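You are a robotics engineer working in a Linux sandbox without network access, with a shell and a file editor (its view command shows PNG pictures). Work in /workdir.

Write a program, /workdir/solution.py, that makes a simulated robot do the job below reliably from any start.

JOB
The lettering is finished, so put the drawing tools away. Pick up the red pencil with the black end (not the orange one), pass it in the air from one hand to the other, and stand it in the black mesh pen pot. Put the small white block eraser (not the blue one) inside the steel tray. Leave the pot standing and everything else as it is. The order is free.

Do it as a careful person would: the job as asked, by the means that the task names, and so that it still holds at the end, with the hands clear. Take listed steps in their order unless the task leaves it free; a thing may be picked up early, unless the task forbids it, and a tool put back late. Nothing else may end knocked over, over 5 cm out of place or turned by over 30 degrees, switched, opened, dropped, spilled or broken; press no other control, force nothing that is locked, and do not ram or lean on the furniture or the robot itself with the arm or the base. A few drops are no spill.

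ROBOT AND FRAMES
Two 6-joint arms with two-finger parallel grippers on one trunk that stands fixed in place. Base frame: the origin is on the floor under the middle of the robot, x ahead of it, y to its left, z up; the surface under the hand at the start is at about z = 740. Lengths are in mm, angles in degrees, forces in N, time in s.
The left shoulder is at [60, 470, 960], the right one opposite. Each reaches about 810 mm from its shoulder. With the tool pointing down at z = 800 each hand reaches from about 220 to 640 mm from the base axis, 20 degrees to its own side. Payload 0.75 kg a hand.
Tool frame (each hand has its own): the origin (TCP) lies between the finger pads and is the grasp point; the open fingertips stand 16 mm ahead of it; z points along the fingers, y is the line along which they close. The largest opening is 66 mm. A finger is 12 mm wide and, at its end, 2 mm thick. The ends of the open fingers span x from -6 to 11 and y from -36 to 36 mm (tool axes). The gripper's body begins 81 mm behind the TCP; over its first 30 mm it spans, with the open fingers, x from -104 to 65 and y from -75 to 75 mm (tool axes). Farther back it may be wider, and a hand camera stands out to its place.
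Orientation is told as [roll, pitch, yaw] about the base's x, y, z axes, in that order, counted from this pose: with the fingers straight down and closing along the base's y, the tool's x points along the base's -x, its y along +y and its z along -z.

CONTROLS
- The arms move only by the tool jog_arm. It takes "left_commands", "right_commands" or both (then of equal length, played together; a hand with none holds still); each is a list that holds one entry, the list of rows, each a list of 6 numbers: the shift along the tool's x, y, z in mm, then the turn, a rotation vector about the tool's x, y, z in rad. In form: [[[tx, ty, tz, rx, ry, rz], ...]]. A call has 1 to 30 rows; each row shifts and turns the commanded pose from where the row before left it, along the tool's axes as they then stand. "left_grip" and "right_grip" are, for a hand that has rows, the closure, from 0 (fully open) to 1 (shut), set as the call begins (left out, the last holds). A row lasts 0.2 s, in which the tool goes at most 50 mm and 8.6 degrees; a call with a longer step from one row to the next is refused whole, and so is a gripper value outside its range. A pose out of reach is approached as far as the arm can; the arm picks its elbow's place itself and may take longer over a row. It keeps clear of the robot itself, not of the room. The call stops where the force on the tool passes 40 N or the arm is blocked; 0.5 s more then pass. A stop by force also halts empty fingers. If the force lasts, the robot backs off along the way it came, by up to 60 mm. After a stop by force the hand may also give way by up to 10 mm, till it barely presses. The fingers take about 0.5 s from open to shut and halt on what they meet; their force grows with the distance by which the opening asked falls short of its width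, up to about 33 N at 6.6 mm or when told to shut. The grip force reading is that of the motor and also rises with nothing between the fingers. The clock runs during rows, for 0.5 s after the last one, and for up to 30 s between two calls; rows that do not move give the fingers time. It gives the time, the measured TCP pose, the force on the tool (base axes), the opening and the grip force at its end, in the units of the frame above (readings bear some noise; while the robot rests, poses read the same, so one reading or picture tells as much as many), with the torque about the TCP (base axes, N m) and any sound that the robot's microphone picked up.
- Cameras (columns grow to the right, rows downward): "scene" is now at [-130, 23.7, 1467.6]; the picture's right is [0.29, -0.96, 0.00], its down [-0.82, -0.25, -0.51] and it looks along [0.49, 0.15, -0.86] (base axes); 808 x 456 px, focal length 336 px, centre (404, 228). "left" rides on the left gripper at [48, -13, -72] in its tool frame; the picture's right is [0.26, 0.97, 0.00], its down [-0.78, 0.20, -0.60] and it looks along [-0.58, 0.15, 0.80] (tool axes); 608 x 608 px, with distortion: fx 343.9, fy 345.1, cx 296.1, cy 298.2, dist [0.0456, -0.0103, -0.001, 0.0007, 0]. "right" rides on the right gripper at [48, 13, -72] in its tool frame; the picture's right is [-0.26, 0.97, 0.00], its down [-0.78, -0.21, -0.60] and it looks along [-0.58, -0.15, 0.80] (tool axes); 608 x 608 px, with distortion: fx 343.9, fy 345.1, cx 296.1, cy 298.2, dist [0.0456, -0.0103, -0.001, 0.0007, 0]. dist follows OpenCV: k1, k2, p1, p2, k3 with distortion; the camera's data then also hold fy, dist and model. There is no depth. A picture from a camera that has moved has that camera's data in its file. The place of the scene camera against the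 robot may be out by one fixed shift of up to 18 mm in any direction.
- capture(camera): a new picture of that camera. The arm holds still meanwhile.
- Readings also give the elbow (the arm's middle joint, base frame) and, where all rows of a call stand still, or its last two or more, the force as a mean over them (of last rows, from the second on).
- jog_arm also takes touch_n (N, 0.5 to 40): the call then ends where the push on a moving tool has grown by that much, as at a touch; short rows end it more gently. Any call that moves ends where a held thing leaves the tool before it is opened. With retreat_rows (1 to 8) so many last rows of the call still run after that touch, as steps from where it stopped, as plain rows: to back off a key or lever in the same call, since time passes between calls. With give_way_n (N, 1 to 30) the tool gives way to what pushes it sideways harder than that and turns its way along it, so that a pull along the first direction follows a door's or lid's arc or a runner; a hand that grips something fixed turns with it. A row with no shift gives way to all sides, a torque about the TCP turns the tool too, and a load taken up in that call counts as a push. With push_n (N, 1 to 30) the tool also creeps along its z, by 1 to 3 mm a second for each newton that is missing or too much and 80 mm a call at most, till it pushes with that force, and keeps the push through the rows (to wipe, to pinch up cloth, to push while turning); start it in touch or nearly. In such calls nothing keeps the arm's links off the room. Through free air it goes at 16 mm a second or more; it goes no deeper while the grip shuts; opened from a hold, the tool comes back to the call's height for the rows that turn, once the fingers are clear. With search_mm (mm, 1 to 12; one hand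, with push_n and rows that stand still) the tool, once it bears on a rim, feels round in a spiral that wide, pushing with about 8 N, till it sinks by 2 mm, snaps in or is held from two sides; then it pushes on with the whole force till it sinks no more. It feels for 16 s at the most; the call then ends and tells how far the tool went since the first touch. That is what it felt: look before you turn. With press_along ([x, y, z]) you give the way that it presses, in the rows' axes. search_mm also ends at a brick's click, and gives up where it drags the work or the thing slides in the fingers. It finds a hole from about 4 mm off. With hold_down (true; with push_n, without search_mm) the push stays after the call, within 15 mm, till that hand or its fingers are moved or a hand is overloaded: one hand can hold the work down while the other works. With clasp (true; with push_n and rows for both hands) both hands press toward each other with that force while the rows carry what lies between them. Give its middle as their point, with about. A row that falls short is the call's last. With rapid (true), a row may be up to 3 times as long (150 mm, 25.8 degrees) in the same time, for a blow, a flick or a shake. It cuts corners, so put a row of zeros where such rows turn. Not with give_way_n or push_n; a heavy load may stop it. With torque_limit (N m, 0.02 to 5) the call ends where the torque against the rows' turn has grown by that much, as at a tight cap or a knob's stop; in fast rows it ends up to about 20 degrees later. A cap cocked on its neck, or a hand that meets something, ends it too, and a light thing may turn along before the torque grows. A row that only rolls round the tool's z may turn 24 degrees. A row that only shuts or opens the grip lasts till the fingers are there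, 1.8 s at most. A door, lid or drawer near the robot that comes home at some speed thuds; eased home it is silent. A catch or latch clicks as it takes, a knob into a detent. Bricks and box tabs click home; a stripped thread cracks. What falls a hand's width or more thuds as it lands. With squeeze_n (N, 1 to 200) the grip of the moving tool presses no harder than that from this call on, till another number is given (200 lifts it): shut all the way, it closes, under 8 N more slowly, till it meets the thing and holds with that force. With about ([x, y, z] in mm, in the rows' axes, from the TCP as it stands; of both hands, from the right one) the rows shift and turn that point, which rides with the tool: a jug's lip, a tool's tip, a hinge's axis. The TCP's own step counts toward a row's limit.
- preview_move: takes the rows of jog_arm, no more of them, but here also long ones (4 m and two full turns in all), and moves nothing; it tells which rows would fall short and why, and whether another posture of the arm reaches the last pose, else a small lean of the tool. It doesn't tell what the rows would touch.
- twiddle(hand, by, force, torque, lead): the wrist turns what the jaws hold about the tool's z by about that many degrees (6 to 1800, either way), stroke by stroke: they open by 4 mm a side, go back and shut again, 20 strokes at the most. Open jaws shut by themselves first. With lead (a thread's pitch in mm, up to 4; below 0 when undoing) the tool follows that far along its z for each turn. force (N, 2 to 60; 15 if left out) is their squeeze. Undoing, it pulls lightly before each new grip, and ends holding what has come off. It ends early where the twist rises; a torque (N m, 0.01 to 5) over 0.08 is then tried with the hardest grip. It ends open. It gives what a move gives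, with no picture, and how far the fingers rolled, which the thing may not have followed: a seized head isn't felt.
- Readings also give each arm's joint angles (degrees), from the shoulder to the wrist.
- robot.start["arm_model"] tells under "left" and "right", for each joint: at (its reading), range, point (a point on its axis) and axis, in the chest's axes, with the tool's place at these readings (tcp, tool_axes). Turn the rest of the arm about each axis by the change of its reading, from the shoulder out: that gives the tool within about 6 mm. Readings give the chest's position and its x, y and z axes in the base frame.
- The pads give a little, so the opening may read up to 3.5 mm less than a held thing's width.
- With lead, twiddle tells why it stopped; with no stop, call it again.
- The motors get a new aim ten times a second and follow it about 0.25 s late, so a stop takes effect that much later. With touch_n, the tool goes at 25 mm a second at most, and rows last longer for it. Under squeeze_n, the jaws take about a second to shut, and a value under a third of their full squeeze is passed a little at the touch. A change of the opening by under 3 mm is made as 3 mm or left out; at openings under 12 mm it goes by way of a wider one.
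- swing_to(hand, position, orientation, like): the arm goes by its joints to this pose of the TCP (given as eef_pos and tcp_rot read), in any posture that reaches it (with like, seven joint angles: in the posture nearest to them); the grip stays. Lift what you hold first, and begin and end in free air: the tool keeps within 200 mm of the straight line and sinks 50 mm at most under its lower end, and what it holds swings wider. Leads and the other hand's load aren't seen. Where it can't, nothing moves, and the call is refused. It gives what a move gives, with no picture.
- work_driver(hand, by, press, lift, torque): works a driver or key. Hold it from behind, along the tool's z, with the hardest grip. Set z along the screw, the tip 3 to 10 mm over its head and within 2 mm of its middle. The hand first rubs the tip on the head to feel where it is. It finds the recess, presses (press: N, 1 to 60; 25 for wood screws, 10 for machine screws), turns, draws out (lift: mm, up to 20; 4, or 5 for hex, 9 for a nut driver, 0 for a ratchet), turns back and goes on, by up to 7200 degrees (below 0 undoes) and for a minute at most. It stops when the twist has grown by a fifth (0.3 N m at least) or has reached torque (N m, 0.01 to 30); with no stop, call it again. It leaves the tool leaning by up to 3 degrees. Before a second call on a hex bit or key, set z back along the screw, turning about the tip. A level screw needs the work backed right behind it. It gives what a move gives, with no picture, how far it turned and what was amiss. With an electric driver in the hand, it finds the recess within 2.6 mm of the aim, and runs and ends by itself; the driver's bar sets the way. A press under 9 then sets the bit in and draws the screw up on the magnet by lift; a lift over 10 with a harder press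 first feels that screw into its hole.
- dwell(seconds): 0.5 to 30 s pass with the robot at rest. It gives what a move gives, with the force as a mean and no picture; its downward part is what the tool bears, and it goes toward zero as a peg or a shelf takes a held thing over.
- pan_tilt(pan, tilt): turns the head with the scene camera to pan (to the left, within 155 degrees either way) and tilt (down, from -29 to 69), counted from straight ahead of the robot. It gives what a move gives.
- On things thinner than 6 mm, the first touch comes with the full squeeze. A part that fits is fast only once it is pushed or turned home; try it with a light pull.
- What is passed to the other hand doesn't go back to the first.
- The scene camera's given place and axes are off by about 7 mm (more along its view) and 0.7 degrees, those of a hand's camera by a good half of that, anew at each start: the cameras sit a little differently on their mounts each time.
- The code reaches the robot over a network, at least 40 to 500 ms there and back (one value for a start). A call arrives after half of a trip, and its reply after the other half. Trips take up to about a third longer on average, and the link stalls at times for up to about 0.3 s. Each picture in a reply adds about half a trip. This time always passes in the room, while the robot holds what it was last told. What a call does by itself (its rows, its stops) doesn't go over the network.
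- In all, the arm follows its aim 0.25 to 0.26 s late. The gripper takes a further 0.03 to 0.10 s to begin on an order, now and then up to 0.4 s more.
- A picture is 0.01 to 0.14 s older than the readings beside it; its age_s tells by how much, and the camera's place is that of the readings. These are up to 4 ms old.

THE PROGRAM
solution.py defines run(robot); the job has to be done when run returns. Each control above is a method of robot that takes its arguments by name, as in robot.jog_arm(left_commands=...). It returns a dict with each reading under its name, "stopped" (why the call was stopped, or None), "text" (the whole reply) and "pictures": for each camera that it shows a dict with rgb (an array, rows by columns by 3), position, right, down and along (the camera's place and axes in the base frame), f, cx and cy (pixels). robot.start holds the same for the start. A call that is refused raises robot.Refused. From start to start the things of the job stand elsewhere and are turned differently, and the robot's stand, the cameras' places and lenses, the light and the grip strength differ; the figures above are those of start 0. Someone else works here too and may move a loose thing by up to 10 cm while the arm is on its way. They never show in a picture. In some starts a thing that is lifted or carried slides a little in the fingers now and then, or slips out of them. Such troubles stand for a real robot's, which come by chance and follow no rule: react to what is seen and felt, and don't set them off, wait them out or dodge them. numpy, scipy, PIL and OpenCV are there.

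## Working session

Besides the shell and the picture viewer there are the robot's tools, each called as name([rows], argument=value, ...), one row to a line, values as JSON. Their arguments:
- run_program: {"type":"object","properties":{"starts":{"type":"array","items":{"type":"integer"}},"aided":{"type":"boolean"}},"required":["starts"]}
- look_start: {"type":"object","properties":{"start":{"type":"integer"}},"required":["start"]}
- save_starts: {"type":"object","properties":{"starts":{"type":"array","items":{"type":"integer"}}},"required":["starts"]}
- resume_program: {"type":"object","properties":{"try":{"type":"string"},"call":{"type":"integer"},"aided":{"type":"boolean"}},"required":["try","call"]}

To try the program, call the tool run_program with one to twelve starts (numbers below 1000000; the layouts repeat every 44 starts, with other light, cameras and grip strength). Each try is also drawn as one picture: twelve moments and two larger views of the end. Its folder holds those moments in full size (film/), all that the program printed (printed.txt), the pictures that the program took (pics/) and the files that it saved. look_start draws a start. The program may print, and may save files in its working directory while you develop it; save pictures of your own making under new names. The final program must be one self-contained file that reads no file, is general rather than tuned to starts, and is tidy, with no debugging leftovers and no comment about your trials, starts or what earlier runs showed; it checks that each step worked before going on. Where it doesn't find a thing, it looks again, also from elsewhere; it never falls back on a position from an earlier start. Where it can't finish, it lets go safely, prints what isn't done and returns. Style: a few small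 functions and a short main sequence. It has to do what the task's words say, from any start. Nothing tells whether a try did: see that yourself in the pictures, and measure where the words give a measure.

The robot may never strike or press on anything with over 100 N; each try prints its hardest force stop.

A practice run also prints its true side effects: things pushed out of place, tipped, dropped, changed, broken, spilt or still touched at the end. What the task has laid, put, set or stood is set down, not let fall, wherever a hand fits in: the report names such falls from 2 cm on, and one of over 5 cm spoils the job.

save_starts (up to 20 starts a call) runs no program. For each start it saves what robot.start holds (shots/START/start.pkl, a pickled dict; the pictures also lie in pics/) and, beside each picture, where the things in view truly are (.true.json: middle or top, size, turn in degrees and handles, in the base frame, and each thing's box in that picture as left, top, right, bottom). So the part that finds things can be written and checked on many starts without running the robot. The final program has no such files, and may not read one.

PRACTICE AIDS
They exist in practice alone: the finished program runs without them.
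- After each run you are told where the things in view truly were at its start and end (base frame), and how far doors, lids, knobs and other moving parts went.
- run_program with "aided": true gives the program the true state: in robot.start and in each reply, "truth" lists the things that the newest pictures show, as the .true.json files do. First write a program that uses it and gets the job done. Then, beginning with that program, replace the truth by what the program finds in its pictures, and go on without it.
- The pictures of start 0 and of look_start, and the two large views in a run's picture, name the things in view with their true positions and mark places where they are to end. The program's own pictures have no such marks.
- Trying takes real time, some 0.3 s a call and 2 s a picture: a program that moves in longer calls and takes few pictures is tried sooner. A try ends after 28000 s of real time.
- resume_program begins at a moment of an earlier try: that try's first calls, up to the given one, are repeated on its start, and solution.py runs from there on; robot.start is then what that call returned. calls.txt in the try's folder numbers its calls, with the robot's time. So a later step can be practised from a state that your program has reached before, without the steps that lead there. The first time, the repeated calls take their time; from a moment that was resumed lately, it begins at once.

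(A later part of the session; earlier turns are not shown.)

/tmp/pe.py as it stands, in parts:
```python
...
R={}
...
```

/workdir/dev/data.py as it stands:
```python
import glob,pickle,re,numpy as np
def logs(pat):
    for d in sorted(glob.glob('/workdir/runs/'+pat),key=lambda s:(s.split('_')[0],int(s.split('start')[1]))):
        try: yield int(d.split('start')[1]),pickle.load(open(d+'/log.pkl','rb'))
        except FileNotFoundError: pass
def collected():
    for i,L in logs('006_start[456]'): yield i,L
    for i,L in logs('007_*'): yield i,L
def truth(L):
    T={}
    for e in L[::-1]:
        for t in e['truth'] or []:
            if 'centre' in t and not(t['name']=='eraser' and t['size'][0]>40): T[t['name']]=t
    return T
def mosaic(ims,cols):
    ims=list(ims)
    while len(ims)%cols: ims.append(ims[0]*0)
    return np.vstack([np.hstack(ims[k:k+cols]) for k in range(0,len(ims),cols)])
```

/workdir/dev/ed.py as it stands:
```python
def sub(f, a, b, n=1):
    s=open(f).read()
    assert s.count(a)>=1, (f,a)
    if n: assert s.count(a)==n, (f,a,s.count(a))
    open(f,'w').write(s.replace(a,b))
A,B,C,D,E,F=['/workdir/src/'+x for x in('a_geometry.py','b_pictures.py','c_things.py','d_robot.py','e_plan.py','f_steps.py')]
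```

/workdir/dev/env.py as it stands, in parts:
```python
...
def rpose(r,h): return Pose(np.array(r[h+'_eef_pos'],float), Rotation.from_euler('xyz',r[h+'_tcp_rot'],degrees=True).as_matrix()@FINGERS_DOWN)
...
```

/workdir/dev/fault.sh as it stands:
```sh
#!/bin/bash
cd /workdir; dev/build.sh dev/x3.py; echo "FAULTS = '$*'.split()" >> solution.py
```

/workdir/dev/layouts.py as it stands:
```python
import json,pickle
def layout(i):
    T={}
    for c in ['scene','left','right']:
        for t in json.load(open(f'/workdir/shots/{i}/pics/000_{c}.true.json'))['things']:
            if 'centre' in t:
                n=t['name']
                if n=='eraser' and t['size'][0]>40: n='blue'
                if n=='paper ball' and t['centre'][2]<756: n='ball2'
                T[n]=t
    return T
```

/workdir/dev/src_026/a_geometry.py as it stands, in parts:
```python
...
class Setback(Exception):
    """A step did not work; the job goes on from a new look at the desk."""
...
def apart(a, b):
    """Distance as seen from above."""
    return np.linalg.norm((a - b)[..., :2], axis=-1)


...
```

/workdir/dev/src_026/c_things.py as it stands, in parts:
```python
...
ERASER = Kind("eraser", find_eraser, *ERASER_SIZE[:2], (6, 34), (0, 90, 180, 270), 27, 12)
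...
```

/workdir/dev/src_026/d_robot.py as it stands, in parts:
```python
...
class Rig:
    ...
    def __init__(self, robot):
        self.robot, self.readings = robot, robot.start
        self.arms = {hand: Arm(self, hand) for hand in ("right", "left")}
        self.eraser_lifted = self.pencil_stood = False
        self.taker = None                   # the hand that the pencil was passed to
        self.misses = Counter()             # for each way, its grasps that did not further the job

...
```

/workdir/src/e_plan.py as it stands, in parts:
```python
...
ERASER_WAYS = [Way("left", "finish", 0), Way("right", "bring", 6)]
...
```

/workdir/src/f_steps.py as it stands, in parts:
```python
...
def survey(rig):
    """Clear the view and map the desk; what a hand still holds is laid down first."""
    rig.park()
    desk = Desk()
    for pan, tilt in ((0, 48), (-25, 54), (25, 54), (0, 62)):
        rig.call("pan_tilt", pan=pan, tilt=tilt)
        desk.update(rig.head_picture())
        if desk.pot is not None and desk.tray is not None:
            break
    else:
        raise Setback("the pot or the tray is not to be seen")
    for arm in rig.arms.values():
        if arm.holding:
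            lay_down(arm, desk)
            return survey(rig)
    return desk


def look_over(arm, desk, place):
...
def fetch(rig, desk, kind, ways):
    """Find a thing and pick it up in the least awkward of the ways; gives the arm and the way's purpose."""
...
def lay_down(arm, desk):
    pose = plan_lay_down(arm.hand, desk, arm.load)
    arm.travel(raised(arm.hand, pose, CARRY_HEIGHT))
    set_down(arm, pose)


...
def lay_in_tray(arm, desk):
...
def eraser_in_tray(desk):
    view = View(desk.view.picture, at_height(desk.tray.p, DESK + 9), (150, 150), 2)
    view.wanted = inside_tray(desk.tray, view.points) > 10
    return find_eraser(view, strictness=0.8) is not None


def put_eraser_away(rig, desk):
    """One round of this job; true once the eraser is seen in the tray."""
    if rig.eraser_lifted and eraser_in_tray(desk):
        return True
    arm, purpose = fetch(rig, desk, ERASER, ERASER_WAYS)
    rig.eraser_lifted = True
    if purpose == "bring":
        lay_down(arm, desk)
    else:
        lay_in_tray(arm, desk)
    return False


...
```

```bash
cd /workdir && cat dev/plan_eval.py; time python3 dev/plan_eval.py | cut -c1-200
```

```text
exec(open('/workdir/dev/env.py').read())
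from multiprocessing import Pool
def desc(h,P,d,th=None,gap=40):
    q,s=joint_angles(h,P); pitch=np.degrees(np.arcsin(-P.R[2,0]))
    ask=np.degrees(np.arcsin(abs(unit(P.R[:,1]*[1,1,0])@th.along))) if th else 0
    pts=P.p+gripper_points(h,gap)@P.R.T; off=np.maximum(apart(pts,d.pot)-40,pts[:,2]-838).min()
    return '%s(%3.0f,%4.0f) a%2.0f p%3.0f r%3.0f s%3.0f b%2.0f q%4.0f pot%3.0f'%(h[0],P.p[0],P.p[1],ask,pitch,np.degrees(np.arcsin(P.R[2,1])),s,q[5],q[6],off)
J={}
for pat in ['011_*','012_*','013_*','016_*','017_*','020_*','021_*','022_*']:
  for i,L in logs(pat):
    S=[n for n,e in enumerate(L) if e['fn']=='capture' and 'survey' in e['where'] and e['args']['camera']=='scene']
    J[i%44]=headpic(L,S[0])
def one(i):
    d=Desk(); d.update(J[i])
    e,p=find_eraser(d.view,.8),find_pencil(d.view,.8)
    r=[plan_grasp(d,ERASER,e,w) for w in ERASER_WAYS]; k=int(r[1][0]<r[0][0])
    W=pencil_ways(None); q=[plan_grasp(d,PENCIL,p,w) for w in W]; m=int(q[1][0]<q[0][0])
    s='%2d P %4.1f %s | E %4.1f %s'%(i,q[m][0],desc(W[m].hand,q[m][1],d,p,34),r[k][0],desc(ERASER_WAYS[k].hand,r[k][1],d,e,46))
    if k:
        P=plan_lay_down('right',d,Load(ERASER,np.degrees(np.arcsin(-r[1][1].R[2,0])),0)); s+=' > '+desc('right',P,d)
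        th=Thing(P.p+12*P.R[:,2],heading(bearing(P.R[:,0]))); s+=' then %.1f %.1f'%tuple(plan_grasp(d,ERASER,th,w)[0] for w in ERASER_WAYS)
    return s
with Pool(2) as P: print('\n'.join(P.map(one,sorted(J))))
 0 P  1.8 r(536, -98) a10 p 28 r -0 s549 b50 q -75 pot111 | E  9.0 r(440, -38) a10 p 32 r  5 s480 b23 q -53 pot 27 > r(378, -91) a 0 p 12 r  0 s460 b38 q  40 pot 29 then 7.5 6.5
 1 P  1.3 r(618,-247) a10 p 24 r  0 s546 b49 q  65 pot 41 | E 25.5 r(622, -57) a79 p 40 r -5 s572 b26 q -27 pot 14 > r(378,  -3) a 0 p 20 r -0 s498 b33 q   0 pot 40 then 0.8 6.1
 2 P  0.8 r(515,-271) a 0 p -8 r -0 s509 b60 q  56 pot 31 | E 90.1 r(554, -98) a22 p  8 r 12 s571 b55 q  36 pot -5 > r(379,  -1) a 0 p  8 r  0 s539 b54 q   0 pot 47 then 0.8 6.1
 3 P  0.0 r(475,-266) a 0 p -0 r  0 s462 b49 q -23 pot 92 | E  8.2 r(456,-158) a90 p-24 r  0 s500 b57 q  72 pot 34 > r(375,  87) a 0 p-24 r-11 s568 b47 q-105 pot 29 then 0.1 9.7
 4 P  0.3 r(522,-113) a 0 p 12 r  0 s545 b52 q  24 pot 54 | E  0.2 l(502,  92) a 0 p 12 r  0 s540 b50 q  -2 pot 97
 5 P  1.4 r(611,-261) a10 p 20 r  0 s553 b55 q -71 pot269 | E  4.2 l(481, -52) a10 p 36 r  5 s556 b27 q -32 pot 54
 6 P  1.5 r(555,-176) a11 p 12 r -3 s551 b58 q -76 pot109 | E  5.0 l(473,   6) a87 p 32 r  5 s557 b50 q -87 pot 25
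 7 P  0.1 r(519,-204) a 0 p -0 r  0 s531 b60 q  50 pot178 | E  1.9 l(594, 107) a 0 p 32 r -0 s550 b34 q  44 pot124
 8 P  2.6 r(578,-195) a21 p 20 r -3 s550 b55 q -81 pot186 | E  1.6 l(552, 118) a 9 p 20 r  6 s546 b46 q -60 pot166
 9 P  0.4 r(583,-228) a 0 p 12 r -0 s548 b56 q -54 pot 73 | E  3.0 l(538,   2) a 7 p 36 r  0 s555 b26 q  19 pot 58
10 P  3.9 r(617,-261) a21 p 20 r -3 s562 b59 q -82 pot251 | E  7.3 r(537, -45) a 0 p 28 r  0 s547 b33 q  11 pot 72 > r(467,  25) a 0 p 28 r  5 s549 b34 q -12 pot 28 then 1.4 8.0
11 P  0.2 r(527,-182) a 0 p  4 r  0 s541 b61 q  62 pot161 | E  7.0 r(504, -64) a 7 p 20 r -0 s547 b48 q  50 pot 84 > r(437,  -3) a 0 p 20 r  0 s532 b39 q  -0 pot 32 then 1.6 6.4
12 P  0.0 r(526,-229) a 0 p -0 r  0 s524 b59 q   5 pot184 | E  8.2 r(548, -86) a90 p 24 r -0 s551 b43 q -43 pot140 > r(437,  26) a 0 p 24 r  0 s542 b37 q  -0 pot 27 then 1.2 7.4
13 P  2.4 r(570,-146) a11 p 24 r  3 s548 b49 q  71 pot 51 | E  8.3 l(529, -14) a77 p 32 r 10 s569 b34 q -49 pot 46
14 P  0.1 r(550,-230) a 0 p -0 r  0 s546 b64 q  44 pot105 | E  2.5 l(472,  -7) a 9 p 24 r -5 s549 b38 q  30 pot 26
15 P  0.2 r(500,-267) a 0 p -0 r  0 s485 b52 q  67 pot147 | E  7.4 r(512, -85) a90 p 16 r  0 s543 b47 q -26 pot 52 > r(377,  58) a 0 p 16 r -6 s562 b51 q   8 pot 29 then 0.5 7.7
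16 P  0.0 r(542,-212) a 0 p -0 r  0 s547 b64 q  -9 pot101 | E  8.9 r(473,-112) a16 p-24 r  5 s549 b67 q  59 pot 29 > r(375,  87) a 0 p-24 r-11 s568 b47 q-105 pot 20 then 0.1 10.5
17 P  1.0 r(616,-272) a10 p 20 r  0 s544 b51 q -62 pot108 | E  1.3 l(563,  77) a 0 p 28 r  0 s546 b33 q   4 pot109
18 P  0.0 r(487,-243) a 0 p -0 r  0 s484 b52 q -27 pot 89 | E  9.3 r(470,-122) a87 p-28 r  5 s548 b70 q  55 pot 29 > r(375,  87) a 0 p-28 r-11 s563 b45 q-100 pot 21 then 0.1 11.4
19 P  7.3 r(599,-118) a13 p 32 r  5 s565 b46 q  74 pot 25 | E  2.3 l(602,  92) a 0 p 36 r  0 s546 b24 q  13 pot105
20 P  0.0 r(504,-236) a 0 p -0 r  0 s502 b55 q -21 pot101 | E  0.5 l(464,  61) a 7 p 12 r  0 s538 b51 q  33 pot 34
21 P  1.0 r(563,-120) a 0 p 24 r -0 s546 b43 q  48 pot 85 | E  1.7 l(571,  66) a 0 p 32 r -0 s547 b28 q   5 pot 88
22 P  0.1 r(542,-194) a 0 p  4 r  0 s544 b60 q  34 pot 68 | E  1.4 l(473,  17) a 7 p 24 r  0 s550 b46 q -53 pot 57
23 P  0.0 r(514,-224) a 0 p -0 r  0 s516 b58 q  -7 pot169 | E  3.5 l(401,  16) a10 p 32 r -5 s505 b42 q -79 pot 25
24 P  0.5 r(428,-203) a 0 p -0 r  0 s455 b48 q  -6 pot 93 | E  1.3 l(530, 113) a90 p 12 r  0 s549 b52 q   9 pot 95
25 P  0.6 r(477,-290) a 0 p  4 r  0 s446 b44 q -58 pot 33 | E  1.3 l(385, -63) a 0 p 28 r  0 s532 b30 q   9 pot 34
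27 P 18.4 r(543, -45) a23 p 32 r  5 s571 b49 q  78 pot 46 | E  6.7 r(501, -95) a 0 p 16 r  0 s547 b55 q  65 pot 32 > r(377,  28) a 0 p 16 r -6 s536 b45 q   9 pot 33 then 0.5 6.6
30 P 19.4 r(549, -56) a23 p-32 r -5 s573 b52 q -99 pot 48 | E  8.9 r(453,   8) a 7 p 32 r -0 s536 b38 q -64 pot 25 > r(378, -61) a 0 p 12 r  0 s484 b42 q  39 pot 51 then 3.0 6.0
32 P 17.9 r(678,-254) a23 p 32 r -5 s572 b45 q -68 pot134 | E  0.4 l(416,  26) a 0 p 12 r  0 s544 b56 q  61 pot 51
33 P  0.3 r(476,-152) a 0 p -4 r  0 s526 b60 q -78 pot 67 | E  7.5 r(505, -75) a90 p 16 r  0 s548 b50 q  39 pot 80 > r(438,  -3) a 0 p 16 r  0 s546 b47 q   0 pot 27 then 1.9 6.9
34 P  0.1 r(549,-220) a 0 p  4 r -0 s539 b59 q -42 pot 85 | E 10.3 r(563, -46) a10 p-32 r  5 s559 b35 q 132 pot 33 > r(374,  30) a 0 p-32 r  0 s547 b55 q -89 pot 27 then 1.1 8.6
35 P  0.5 r(531,-124) a 0 p 16 r -0 s546 b53 q  55 pot 55 | E  0.7 l(540, 110) a 0 p 20 r -0 s542 b46 q  44 pot122
real	0m40.342s
user	1m10.436s
sys	0m5.364s
```

```bash
cd /workdir && cat dev/moved.py | head -20; cat > dev/moved2.py <<'E'
exec(open('/workdir/dev/env.py').read())
n=0
for pat in sys.argv[1:]:
  for i,L in logs(pat):
    if i%44>31: continue
    T=layout(i%44); out=[]; seen=set()
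    for k,e in enumerate(L):
        w=e['where']
        for h in('left','right'):
            if e['args'].get(h+'_grip')==1 and 'pick_up' in w:
                name='HB pencil' if 'put_pencil' in w else 'eraser'
                if name in seen or name not in T: continue
                seen.add(name); t=rpose(e['r'],h); out.append('%s %.0f'%(name[0],apart(t.p+12*t.R[:,2],np.array(T[name]['centre']))))
    n+=1; print(i,out,end=' | ')
print(n)
E
python3 dev/moved2.py '016_*' '022_*' '025_*' '026_*' '027_*'
```

```text
exec(open('/workdir/dev/env.py').read())
for i,L in logs(sys.argv[1]):
    if i%44>31: continue
    T=layout(i%44); out=[]
    for n,e in enumerate(L):
        for h in('left','right'):
            if e['args'].get(h+'_grip')==1 and 'pick_up' in e['where']:
                k='HB pencil' if 'pencil' in e['where'] else 'eraser'
                p=rpose(e['r'],h); tip=p.p+12*p.R[:,2]
                if k in T: out.append('%s %s %s g%.1f'%(h[0],k[:6],np.round(tip-T[k]['centre']).astype(int),e['r'][h+'_finger_gap']))
    print(i,'; '.join(out))
57 ['e 6', 'H 44'] | 58 ['e 5', 'H 14'] | 59 ['e 26', 'H 12'] | 60 ['e 1', 'H 15'] | 61 ['e 3', 'H 40'] | 62 ['e 16', 'H 9'] | 64 ['e 5', 'H 12'] | 66 ['e 1', 'H 22'] | 134 ['e 2', 'H 6'] | 137 ['e 23', 'H 37'] | 139 ['e 11', 'H 15'] | 141 ['e 11', 'H 25'] | 143 ['e 7', 'H 23'] | 144 ['e 8', 'H 32'] | 147 ['e 2', 'H 11'] | 148 ['e 5', 'H 12'] | 149 ['e 7', 'H 40'] | 155 ['e 6', 'H 14'] | 156 ['e 1', 'H 12'] | 157 ['e 18', 'H 16'] | 176 ['e 5', 'H 31'] | 177 ['e 14', 'H 31'] | 179 ['e 6', 'H 16'] | 180 ['e 6', 'H 23'] | 185 ['e 16', 'H 26'] | 189 ['e 3', 'H 39'] | 192 ['e 5', 'H 17'] | 194 ['e 9', 'H 10'] | 195 ['e 14', 'H 13'] | 201 ['e 17', 'H 15'] | 203 ['e 3', 'H 36'] | 222 ['e 5', 'H 6'] | 223 ['e 5', 'H 17'] | 236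 ['e 9', 'H 15'] | 238 ['e 16', 'H 8'] | 241 ['e 12', 'H 27'] | 246 ['e 8', 'H 35'] | 248 ['e 2', 'H 15'] | 249 ['e 15', 'H 35'] | 250 ['e 16', 'H 20'] | 251 ['e 8', 'H 35'] | 222 ['e 4', 'H 7'] | 265 ['e 17', 'H 31'] | 266 ['e 4', 'H 7'] | 289 ['e 21', 'H 15'] | 45
```

```bash
cd /workdir && cat runs/021_*/printed.txt; grep -n -A14 "^def put_eraser_away" dev/src_019/f_steps.py; dev/fault.sh e_tray
```

```text
FAULT rough [-91.3 -40.9   0. ]
fetched eraser left finish
FAULT e_tray [394.4 284.3 931.5]
Setback: the eraser is not in the left hand
fetched eraser left finish
FAULT rough [98.3 18.2  0. ]
fetched pencil right pass
FAULT p_hold [499.4   0.2 963.7]
Setback: the pencil is not to be seen in the hand
fetched pencil left pass
FAULT pot [94.8 31.7  0. ]
FAULT rough [-28.  96.   0.]
fetched eraser right bring
fetched eraser left finish
FAULT e_tray [383.4 219.1 929.8]
Setback: the eraser is not in the left hand
fetched eraser left finish
FAULT rough [-53.   84.8   0. ]
fetched pencil right pass
FAULT p_hold [499.    1.6 963.3]
Setback: the pencil is not to be seen in the hand
fetched pencil left pass
FAULT pot [50.9 86.1  0. ]
FAULT rough [-56.2  82.7   0. ]
fetched eraser left finish
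FAULT e_tray [360.1 222.2 931.7]
Setback: the eraser is not in the left hand
fetched eraser left finish
FAULT rough [ 42.6 -90.5   0. ]
fetched pencil right pass
FAULT p_hold [499.8   1.7 965.9]
Setback: the pencil is not to be seen in the hand
fetched pencil left pass
FAULT pot [-56.4  82.6   0. ]
Setback: the pencil does not come to rest over the pot
fetched pencil right finish
FAULT rough [-84.4 -53.6   0. ]
fetched eraser left finish
FAULT e_tray [352.3 252.7 932.8]
Setback: the eraser is not in the left hand
fetched eraser left finish
FAULT rough [-65.4 -75.6   0. ]
fetched pencil right pass
FAULT p_hold [501.5   1.7 966.7]
Setback: the pencil is not to be seen in the hand
fetched pencil left pass
FAULT pot [ 81.9 -57.3  -0. ]
133:def put_eraser_away(rig, desk):
134-    """One round of this job; true once the eraser has been laid in the tray and is seen there."""
135-    if rig.eraser_laid and eraser_in_tray(desk):
136-        return True
137-    rig.eraser_laid = False
138-    if fetch(rig, desk, ERASER, [ERASER_TO_LAY, ERASER_TO_BRING]) is ERASER_TO_LAY:
139-        lay_in_tray(rig, desk)
140-    else:
141-        lay_down(rig.right, desk)
142-    return False
143-
144-
145-# ---------------------------------------------------------------- the pencil
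146-
147-def red_stretch(picture, near, axis, normal):
```

run_program(starts=[312,315], aided=true)

```text
start 312: the program ran to its end; ended at 176 s after 100 calls; force stops 0; side effects: eraser was dropped, not set down; eraser was let fall 17 cm into its place; picture: runs/029_start312/film.png
truly, at the start (base frame, mm): HB pencil middle [561.0, -96.0, 744.0], turned -162.0 degrees; pen pot top [361.0, -57.0, 744.0], turned -9.0 degrees; eraser middle [503.0, 95.0, 745.0], turned -43.0 degrees; steel tray top [360.0, 253.0, 744.0], turned -166.0 degrees; pen pot middle [361.0, -57.0, 789.0], turned -9.0 degrees; paper ball middle [403.0, -332.0, 757.0]; steel tray middle [360.0, 253.0, 753.0], turned -166.0 degrees; pot sharpener middle [426.0, 267.0, 760.0], turned -135.0 degrees; sponge middle [304.0, -417.0, 756.0]; ruler middle [505.0, 315.0, 764.0], turned -112.0 degrees; practice sheet middle [487.0, -459.0, 740.0], its own corners [[509.0, -332.0, 740.0], [361.0, -481.0, 740.0], [465.0, -585.0, 740.0], [614.0, -437.0, 740.0]], 100% lying open; paper ball middle [276.0, -516.0, 755.0]
truly, at the end (base frame, mm): HB pencil middle [375.0, -67.0, 817.0], turned 148.0 degrees; pen pot top [361.0, -57.0, 744.0], turned -9.0 degrees; eraser middle [344.0, 244.0, 749.0], turned -37.0 degrees; steel tray top [360.0, 253.0, 744.0], turned -166.0 degrees; sponge middle [304.0, -417.0, 756.0]; paper ball middle [276.0, -516.0, 755.0]; paper ball middle [403.0, -332.0, 757.0]; steel tray middle [360.0, 253.0, 753.0], turned -166.0 degrees; pot sharpener middle [426.0, 267.0, 760.0], turned -135.0 degrees; practice sheet middle [487.0, -459.0, 740.0], its own corners [[509.0, -332.0, 740.0], [361.0, -481.0, 740.0], [465.0, -585.0, 740.0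], [614.0, -437.0, 740.0]], 100% lying open; ruler middle [505.0, 315.0, 764.0], turned -112.0 degrees; shavings drawer middle [379.0, -675.0, 763.0], slid to 0.0 (shut 0.0, open 46.0); sharpener crank middle [337.0, -724.0, 801.0], turned to 0.0 degrees (shut 0.0, open 360.0); pen pot middle [361.0, -57.0, 789.0], turned -9.0 degrees; 2B pencil middle [622.0, -509.0, 744.0], turned -131.0 degrees; 4B pencil middle [649.0, -522.0, 744.0], turned -137.0 degrees
truly, parts that move: shavings drawer slides from 0 (shut) to 46 (open) mm: 0 at the start, 0 to 0 on the way, 0 at the end; sharpener crank turns from 0 (shut) to 360 (open) degrees: 0 at the start, 0 to 0 on the way, 0 at the end
fetched eraser left finish
FAULT e_tray [349.3 241.5 932.9]
Setback: the eraser is not in the left hand
fetched pencil right pass

start 315: the program ran to its end; ended at 159 s after 95 calls; force stops 0; side effects: eraser was dropped, not set down; eraser was let fall 17 cm into its place; picture: runs/029_start315/film.png
truly, at the start (base frame, mm): HB pencil middle [534.0, -218.0, 744.0], turned 160.0 degrees; pen pot top [325.0, -5.0, 744.0], turned 116.0 degrees; eraser middle [601.0, 96.0, 745.0], turned 168.0 degrees; steel tray top [395.0, 288.0, 744.0], turned -166.0 degrees; pen pot middle [325.0, -5.0, 789.0], turned 116.0 degrees; paper ball middle [438.0, -296.0, 757.0]; steel tray middle [395.0, 288.0, 753.0], turned -166.0 degrees; pot sharpener middle [462.0, 302.0, 760.0], turned -135.0 degrees; sponge middle [339.0, -382.0, 756.0]; ruler middle [540.0, 350.0, 764.0], turned -112.0 degrees; paper ball middle [312.0, -481.0, 755.0]; practice sheet middle [523.0, -424.0, 740.0], its own corners [[544.0, -297.0, 740.0], [396.0, -445.0, 740.0], [501.0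, -550.0, 740.0], [649.0, -402.0, 740.0]], 100% lying open
truly, at the end (base frame, mm): HB pencil middle [322.0, -11.0, 830.0], turned 14.0 degrees; pen pot top [325.0, -5.0, 744.0], turned 116.0 degrees; eraser middle [359.0, 283.0, 749.0], turned 153.0 degrees; steel tray top [395.0, 288.0, 744.0], turned -166.0 degrees; paper ball middle [312.0, -481.0, 755.0]; sponge middle [339.0, -382.0, 756.0]; steel tray middle [395.0, 288.0, 753.0], turned -166.0 degrees; paper ball middle [438.0, -296.0, 757.0]; pot sharpener middle [462.0, 302.0, 760.0], turned -135.0 degrees; sharpener crank middle [372.0, -688.0, 801.0], turned to 0.0 degrees (shut 0.0, open 360.0); shavings drawer middle [414.0, -639.0, 763.0], slid to 0.0 (shut 0.0, open 46.0); practice sheet middle [523.0, -424.0, 740.0], its own corners [[544.0, -297.0, 740.0], [396.0, -445.0, 740.0], [501.0, -550.0, 740.0], [649.0, -402.0, 740.0]], 100% lying open; ruler middle [540.0, 350.0, 764.0], turned -112.0 degrees; 2B pencil middle [657.0, -474.0, 744.0], turned -131.0 degrees
truly, parts that move: sharpener crank turns from 0 (shut) to 360 (open) degrees: 0 at the start, 0 to 0 on the way, 0 at the end; shavings drawer slides from 0 (shut) to 46 (open) mm: 0 at the start, 0 to 0 on the way, 0 at the end
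fetched eraser left finish
FAULT e_tray [373.1 278.8 933.5]
Setback: the eraser is not in the left hand
fetched pencil right pass
```

```bash
cd /workdir && cp -r src dev/src_029 && cat > /tmp/e.py <<'E'
exec(open('/workdir/dev/ed.py').read())
sub(F,'''    """One round of this job; true once the eraser is seen in the tray."""
    if rig.eraser_lifted and eraser_in_tray(desk):
        return True
    arm, purpose = fetch(rig, desk, ERASER, ERASER_WAYS)
    rig.eraser_lifted = True
    if purpose == "bring":
        lay_down(arm, desk)
    else:
        lay_in_tray(arm, desk)
    return False
''','''    """One round of this job; true once the eraser has been laid in the tray and is seen there."""
    if rig.eraser_laid and eraser_in_tray(desk):
        return True
    arm, purpose = fetch(rig, desk, ERASER, ERASER_WAYS)
    if purpose == "bring":
        lay_down(arm, desk)
    else:
        lay_in_tray(arm, desk)
        rig.eraser_laid = True
    return False
''')
sub(D,"self.eraser_lifted = self.pencil_stood","self.eraser_laid = self.pencil_stood")
E
python3 /tmp/e.py && dev/fault.sh e_tray
```

```text
(no output)
```

run_program(starts=[312,315], aided=true)

```text
start 312: the program ran to its end; ended at 228 s after 129 calls; force stops 0; side effects: eraser was dropped, not set down; eraser was let fall 17 cm into its place; picture: runs/030_start312/film.png
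truly, at the start (base frame, mm): HB pencil middle [561.0, -96.0, 744.0], turned -162.0 degrees; pen pot top [361.0, -57.0, 744.0], turned -9.0 degrees; eraser middle [503.0, 95.0, 745.0], turned -43.0 degrees; steel tray top [360.0, 253.0, 744.0], turned -166.0 degrees; pen pot middle [361.0, -57.0, 789.0], turned -9.0 degrees; paper ball middle [403.0, -332.0, 757.0]; steel tray middle [360.0, 253.0, 753.0], turned -166.0 degrees; pot sharpener middle [426.0, 267.0, 760.0], turned -135.0 degrees; sponge middle [304.0, -417.0, 756.0]; ruler middle [505.0, 315.0, 764.0], turned -112.0 degrees; practice sheet middle [487.0, -459.0, 740.0], its own corners [[509.0, -332.0, 740.0], [361.0, -481.0, 740.0], [465.0, -585.0, 740.0], [614.0, -437.0, 740.0]], 100% lying open; paper ball middle [276.0, -516.0, 755.0]
truly, at the end (base frame, mm): HB pencil middle [364.0, -41.0, 816.0], turned -99.0 degrees; pen pot top [361.0, -57.0, 744.0], turned -9.0 degrees; eraser middle [298.0, 225.0, 749.0], turned -44.0 degrees; steel tray top [358.0, 251.0, 744.0], turned -166.0 degrees; sponge middle [304.0, -417.0, 756.0]; paper ball middle [276.0, -516.0, 755.0]; paper ball middle [403.0, -332.0, 757.0]; steel tray middle [358.0, 251.0, 753.0], turned -166.0 degrees; pot sharpener middle [424.0, 263.0, 760.0], turned -135.0 degrees; practice sheet middle [487.0, -459.0, 740.0], its own corners [[509.0, -332.0, 740.0], [361.0, -481.0, 740.0], [465.0, -585.0, 740.0], [614.0, -437.0, 740.0]], 100% lying open; ruler middle [510.0, 315.0, 762.0], turned -110.0 degrees; shavings drawer middle [379.0, -675.0, 763.0], slid to 0.0 (shut 0.0, open 46.0); sharpener crank middle [337.0, -724.0, 801.0], turned to 0.0 degrees (shut 0.0, open 360.0); pen pot middle [361.0, -57.0, 789.0], turned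 -9.0 degrees; 2B pencil middle [622.0, -509.0, 744.0], turned -131.0 degrees; 4B pencil middle [649.0, -522.0, 744.0], turned -137.0 degrees
truly, parts that move: shavings drawer slides from 0 (shut) to 46 (open) mm: 0 at the start, 0 to 0 on the way, 0 at the end; sharpener crank turns from 0 (shut) to 360 (open) degrees: 0 at the start, 0 to 0 on the way, 0 at the end
fetched eraser left finish
FAULT e_tray [346.5 243.1 932.5]
Setback: the eraser is not in the left hand
fetched eraser left finish
fetched pencil right pass

start 315: the program ran to its end; ended at 215 s after 125 calls; force stops 0; side effects: eraser was dropped, not set down; eraser was let fall 17 cm into its place; picture: runs/030_start315/film.png
truly, at the start (base frame, mm): HB pencil middle [534.0, -218.0, 744.0], turned 160.0 degrees; pen pot top [325.0, -5.0, 744.0], turned 116.0 degrees; eraser middle [601.0, 96.0, 745.0], turned 168.0 degrees; steel tray top [395.0, 288.0, 744.0], turned -166.0 degrees; pen pot middle [325.0, -5.0, 789.0], turned 116.0 degrees; paper ball middle [438.0, -296.0, 757.0]; steel tray middle [395.0, 288.0, 753.0], turned -166.0 degrees; pot sharpener middle [462.0, 302.0, 760.0], turned -135.0 degrees; sponge middle [339.0, -382.0, 756.0]; ruler middle [540.0, 350.0, 764.0], turned -112.0 degrees; paper ball middle [312.0, -481.0, 755.0]; practice sheet middle [523.0, -424.0, 740.0], its own corners [[544.0, -297.0, 740.0], [396.0, -445.0, 740.0], [501.0, -550.0, 740.0], [649.0, -402.0, 740.0]], 100% lying open
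truly, at the end (base frame, mm): HB pencil middle [324.0, -10.0, 830.0], turned 6.0 degrees; eraser middle [393.0, 308.0, 749.0], turned 156.0 degrees; steel tray top [400.0, 296.0, 744.0], turned -166.0 degrees; paper ball middle [312.0, -481.0, 755.0]; sponge middle [339.0, -382.0, 756.0]; steel tray middle [400.0, 296.0, 753.0], turned -166.0 degrees; paper ball middle [438.0, -296.0, 757.0]; pot sharpener middle [467.0, 308.0, 760.0], turned -135.0 degrees; sharpener crank middle [372.0, -688.0, 801.0], turned to 0.0 degrees (shut 0.0, open 360.0); shavings drawer middle [414.0, -639.0, 763.0], slid to 0.0 (shut 0.0, open 46.0); practice sheet middle [523.0, -424.0, 740.0], its own corners [[544.0, -297.0, 740.0], [396.0, -445.0, 740.0], [501.0, -550.0, 740.0], [649.0, -402.0, 740.0]], 100% lying open; ruler middle [549.0, 357.0, 763.0], turned -110.0 degrees; 2B pencil middle [657.0, -474.0, 744.0], turned -131.0 degrees
truly, parts that move: sharpener crank turns from 0 (shut) to 360 (open) degrees: 0 at the start, 0 to 0 on the way, 0 at the end; shavings drawer slides from 0 (shut) to 46 (open) mm: 0 at the start, 0 to 0 on the way, 0 at the end
fetched eraser left finish
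FAULT e_tray [370.9 278.9 933.5]
Setback: the eraser is not in the left hand
fetched eraser left finish
fetched pencil right pass
```

```bash
cd /workdir && cp dev/src_029/* src/ && cat > /tmp/e.py <<'E'
exec(open('/workdir/dev/ed.py').read())
sub(F,'''        if desk.pot is not None and desk.tray is not None:
            break
    else:
        raise Setback("the pot or the tray is not to be seen")
    for arm in rig.arms.values():
        if arm.holding:
            lay_down(arm, desk)
            return survey(rig)
    return desk
''','''        if desk.pot is not None and desk.tray is not None:
            rig.desk = desk
            break
    for arm in rig.arms.values():
        if arm.holding:
            lay_down(arm, rig.desk)
            return survey(rig)
    if rig.desk is not desk:
        raise Setback("the pot or the tray is not to be seen")
    return desk
''')
sub(D,'''        self.taker = None  ''','''        self.desk = None                    # the newest complete map
        self.taker = None  ''')
E
python3 /tmp/e.py && dev/build.sh && sed -n 1,20p src/d_robot.py
```

```text
# ---------------------------------------------------------------- the robot

class Rig:
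    """The robot with its newest readings, its two arms and the head camera, and what it has done so far."""

    def __init__(self, robot):
        self.robot, self.readings = robot, robot.start
        self.arms = {hand: Arm(self, hand) for hand in ("right", "left")}
        self.eraser_lifted = self.pencil_stood = False
        self.desk = None                    # the newest complete map
        self.taker = None                   # the hand that the pencil was passed to
        self.misses = Counter()             # for each way, its grasps that did not further the job

    def call(self, control, **arguments):
        try:
            self.readings = getattr(self.robot, control)(**arguments)
        except self.robot.Refused as refusal:
            raise Setback(f"{control} was refused: {refusal}") from None
```

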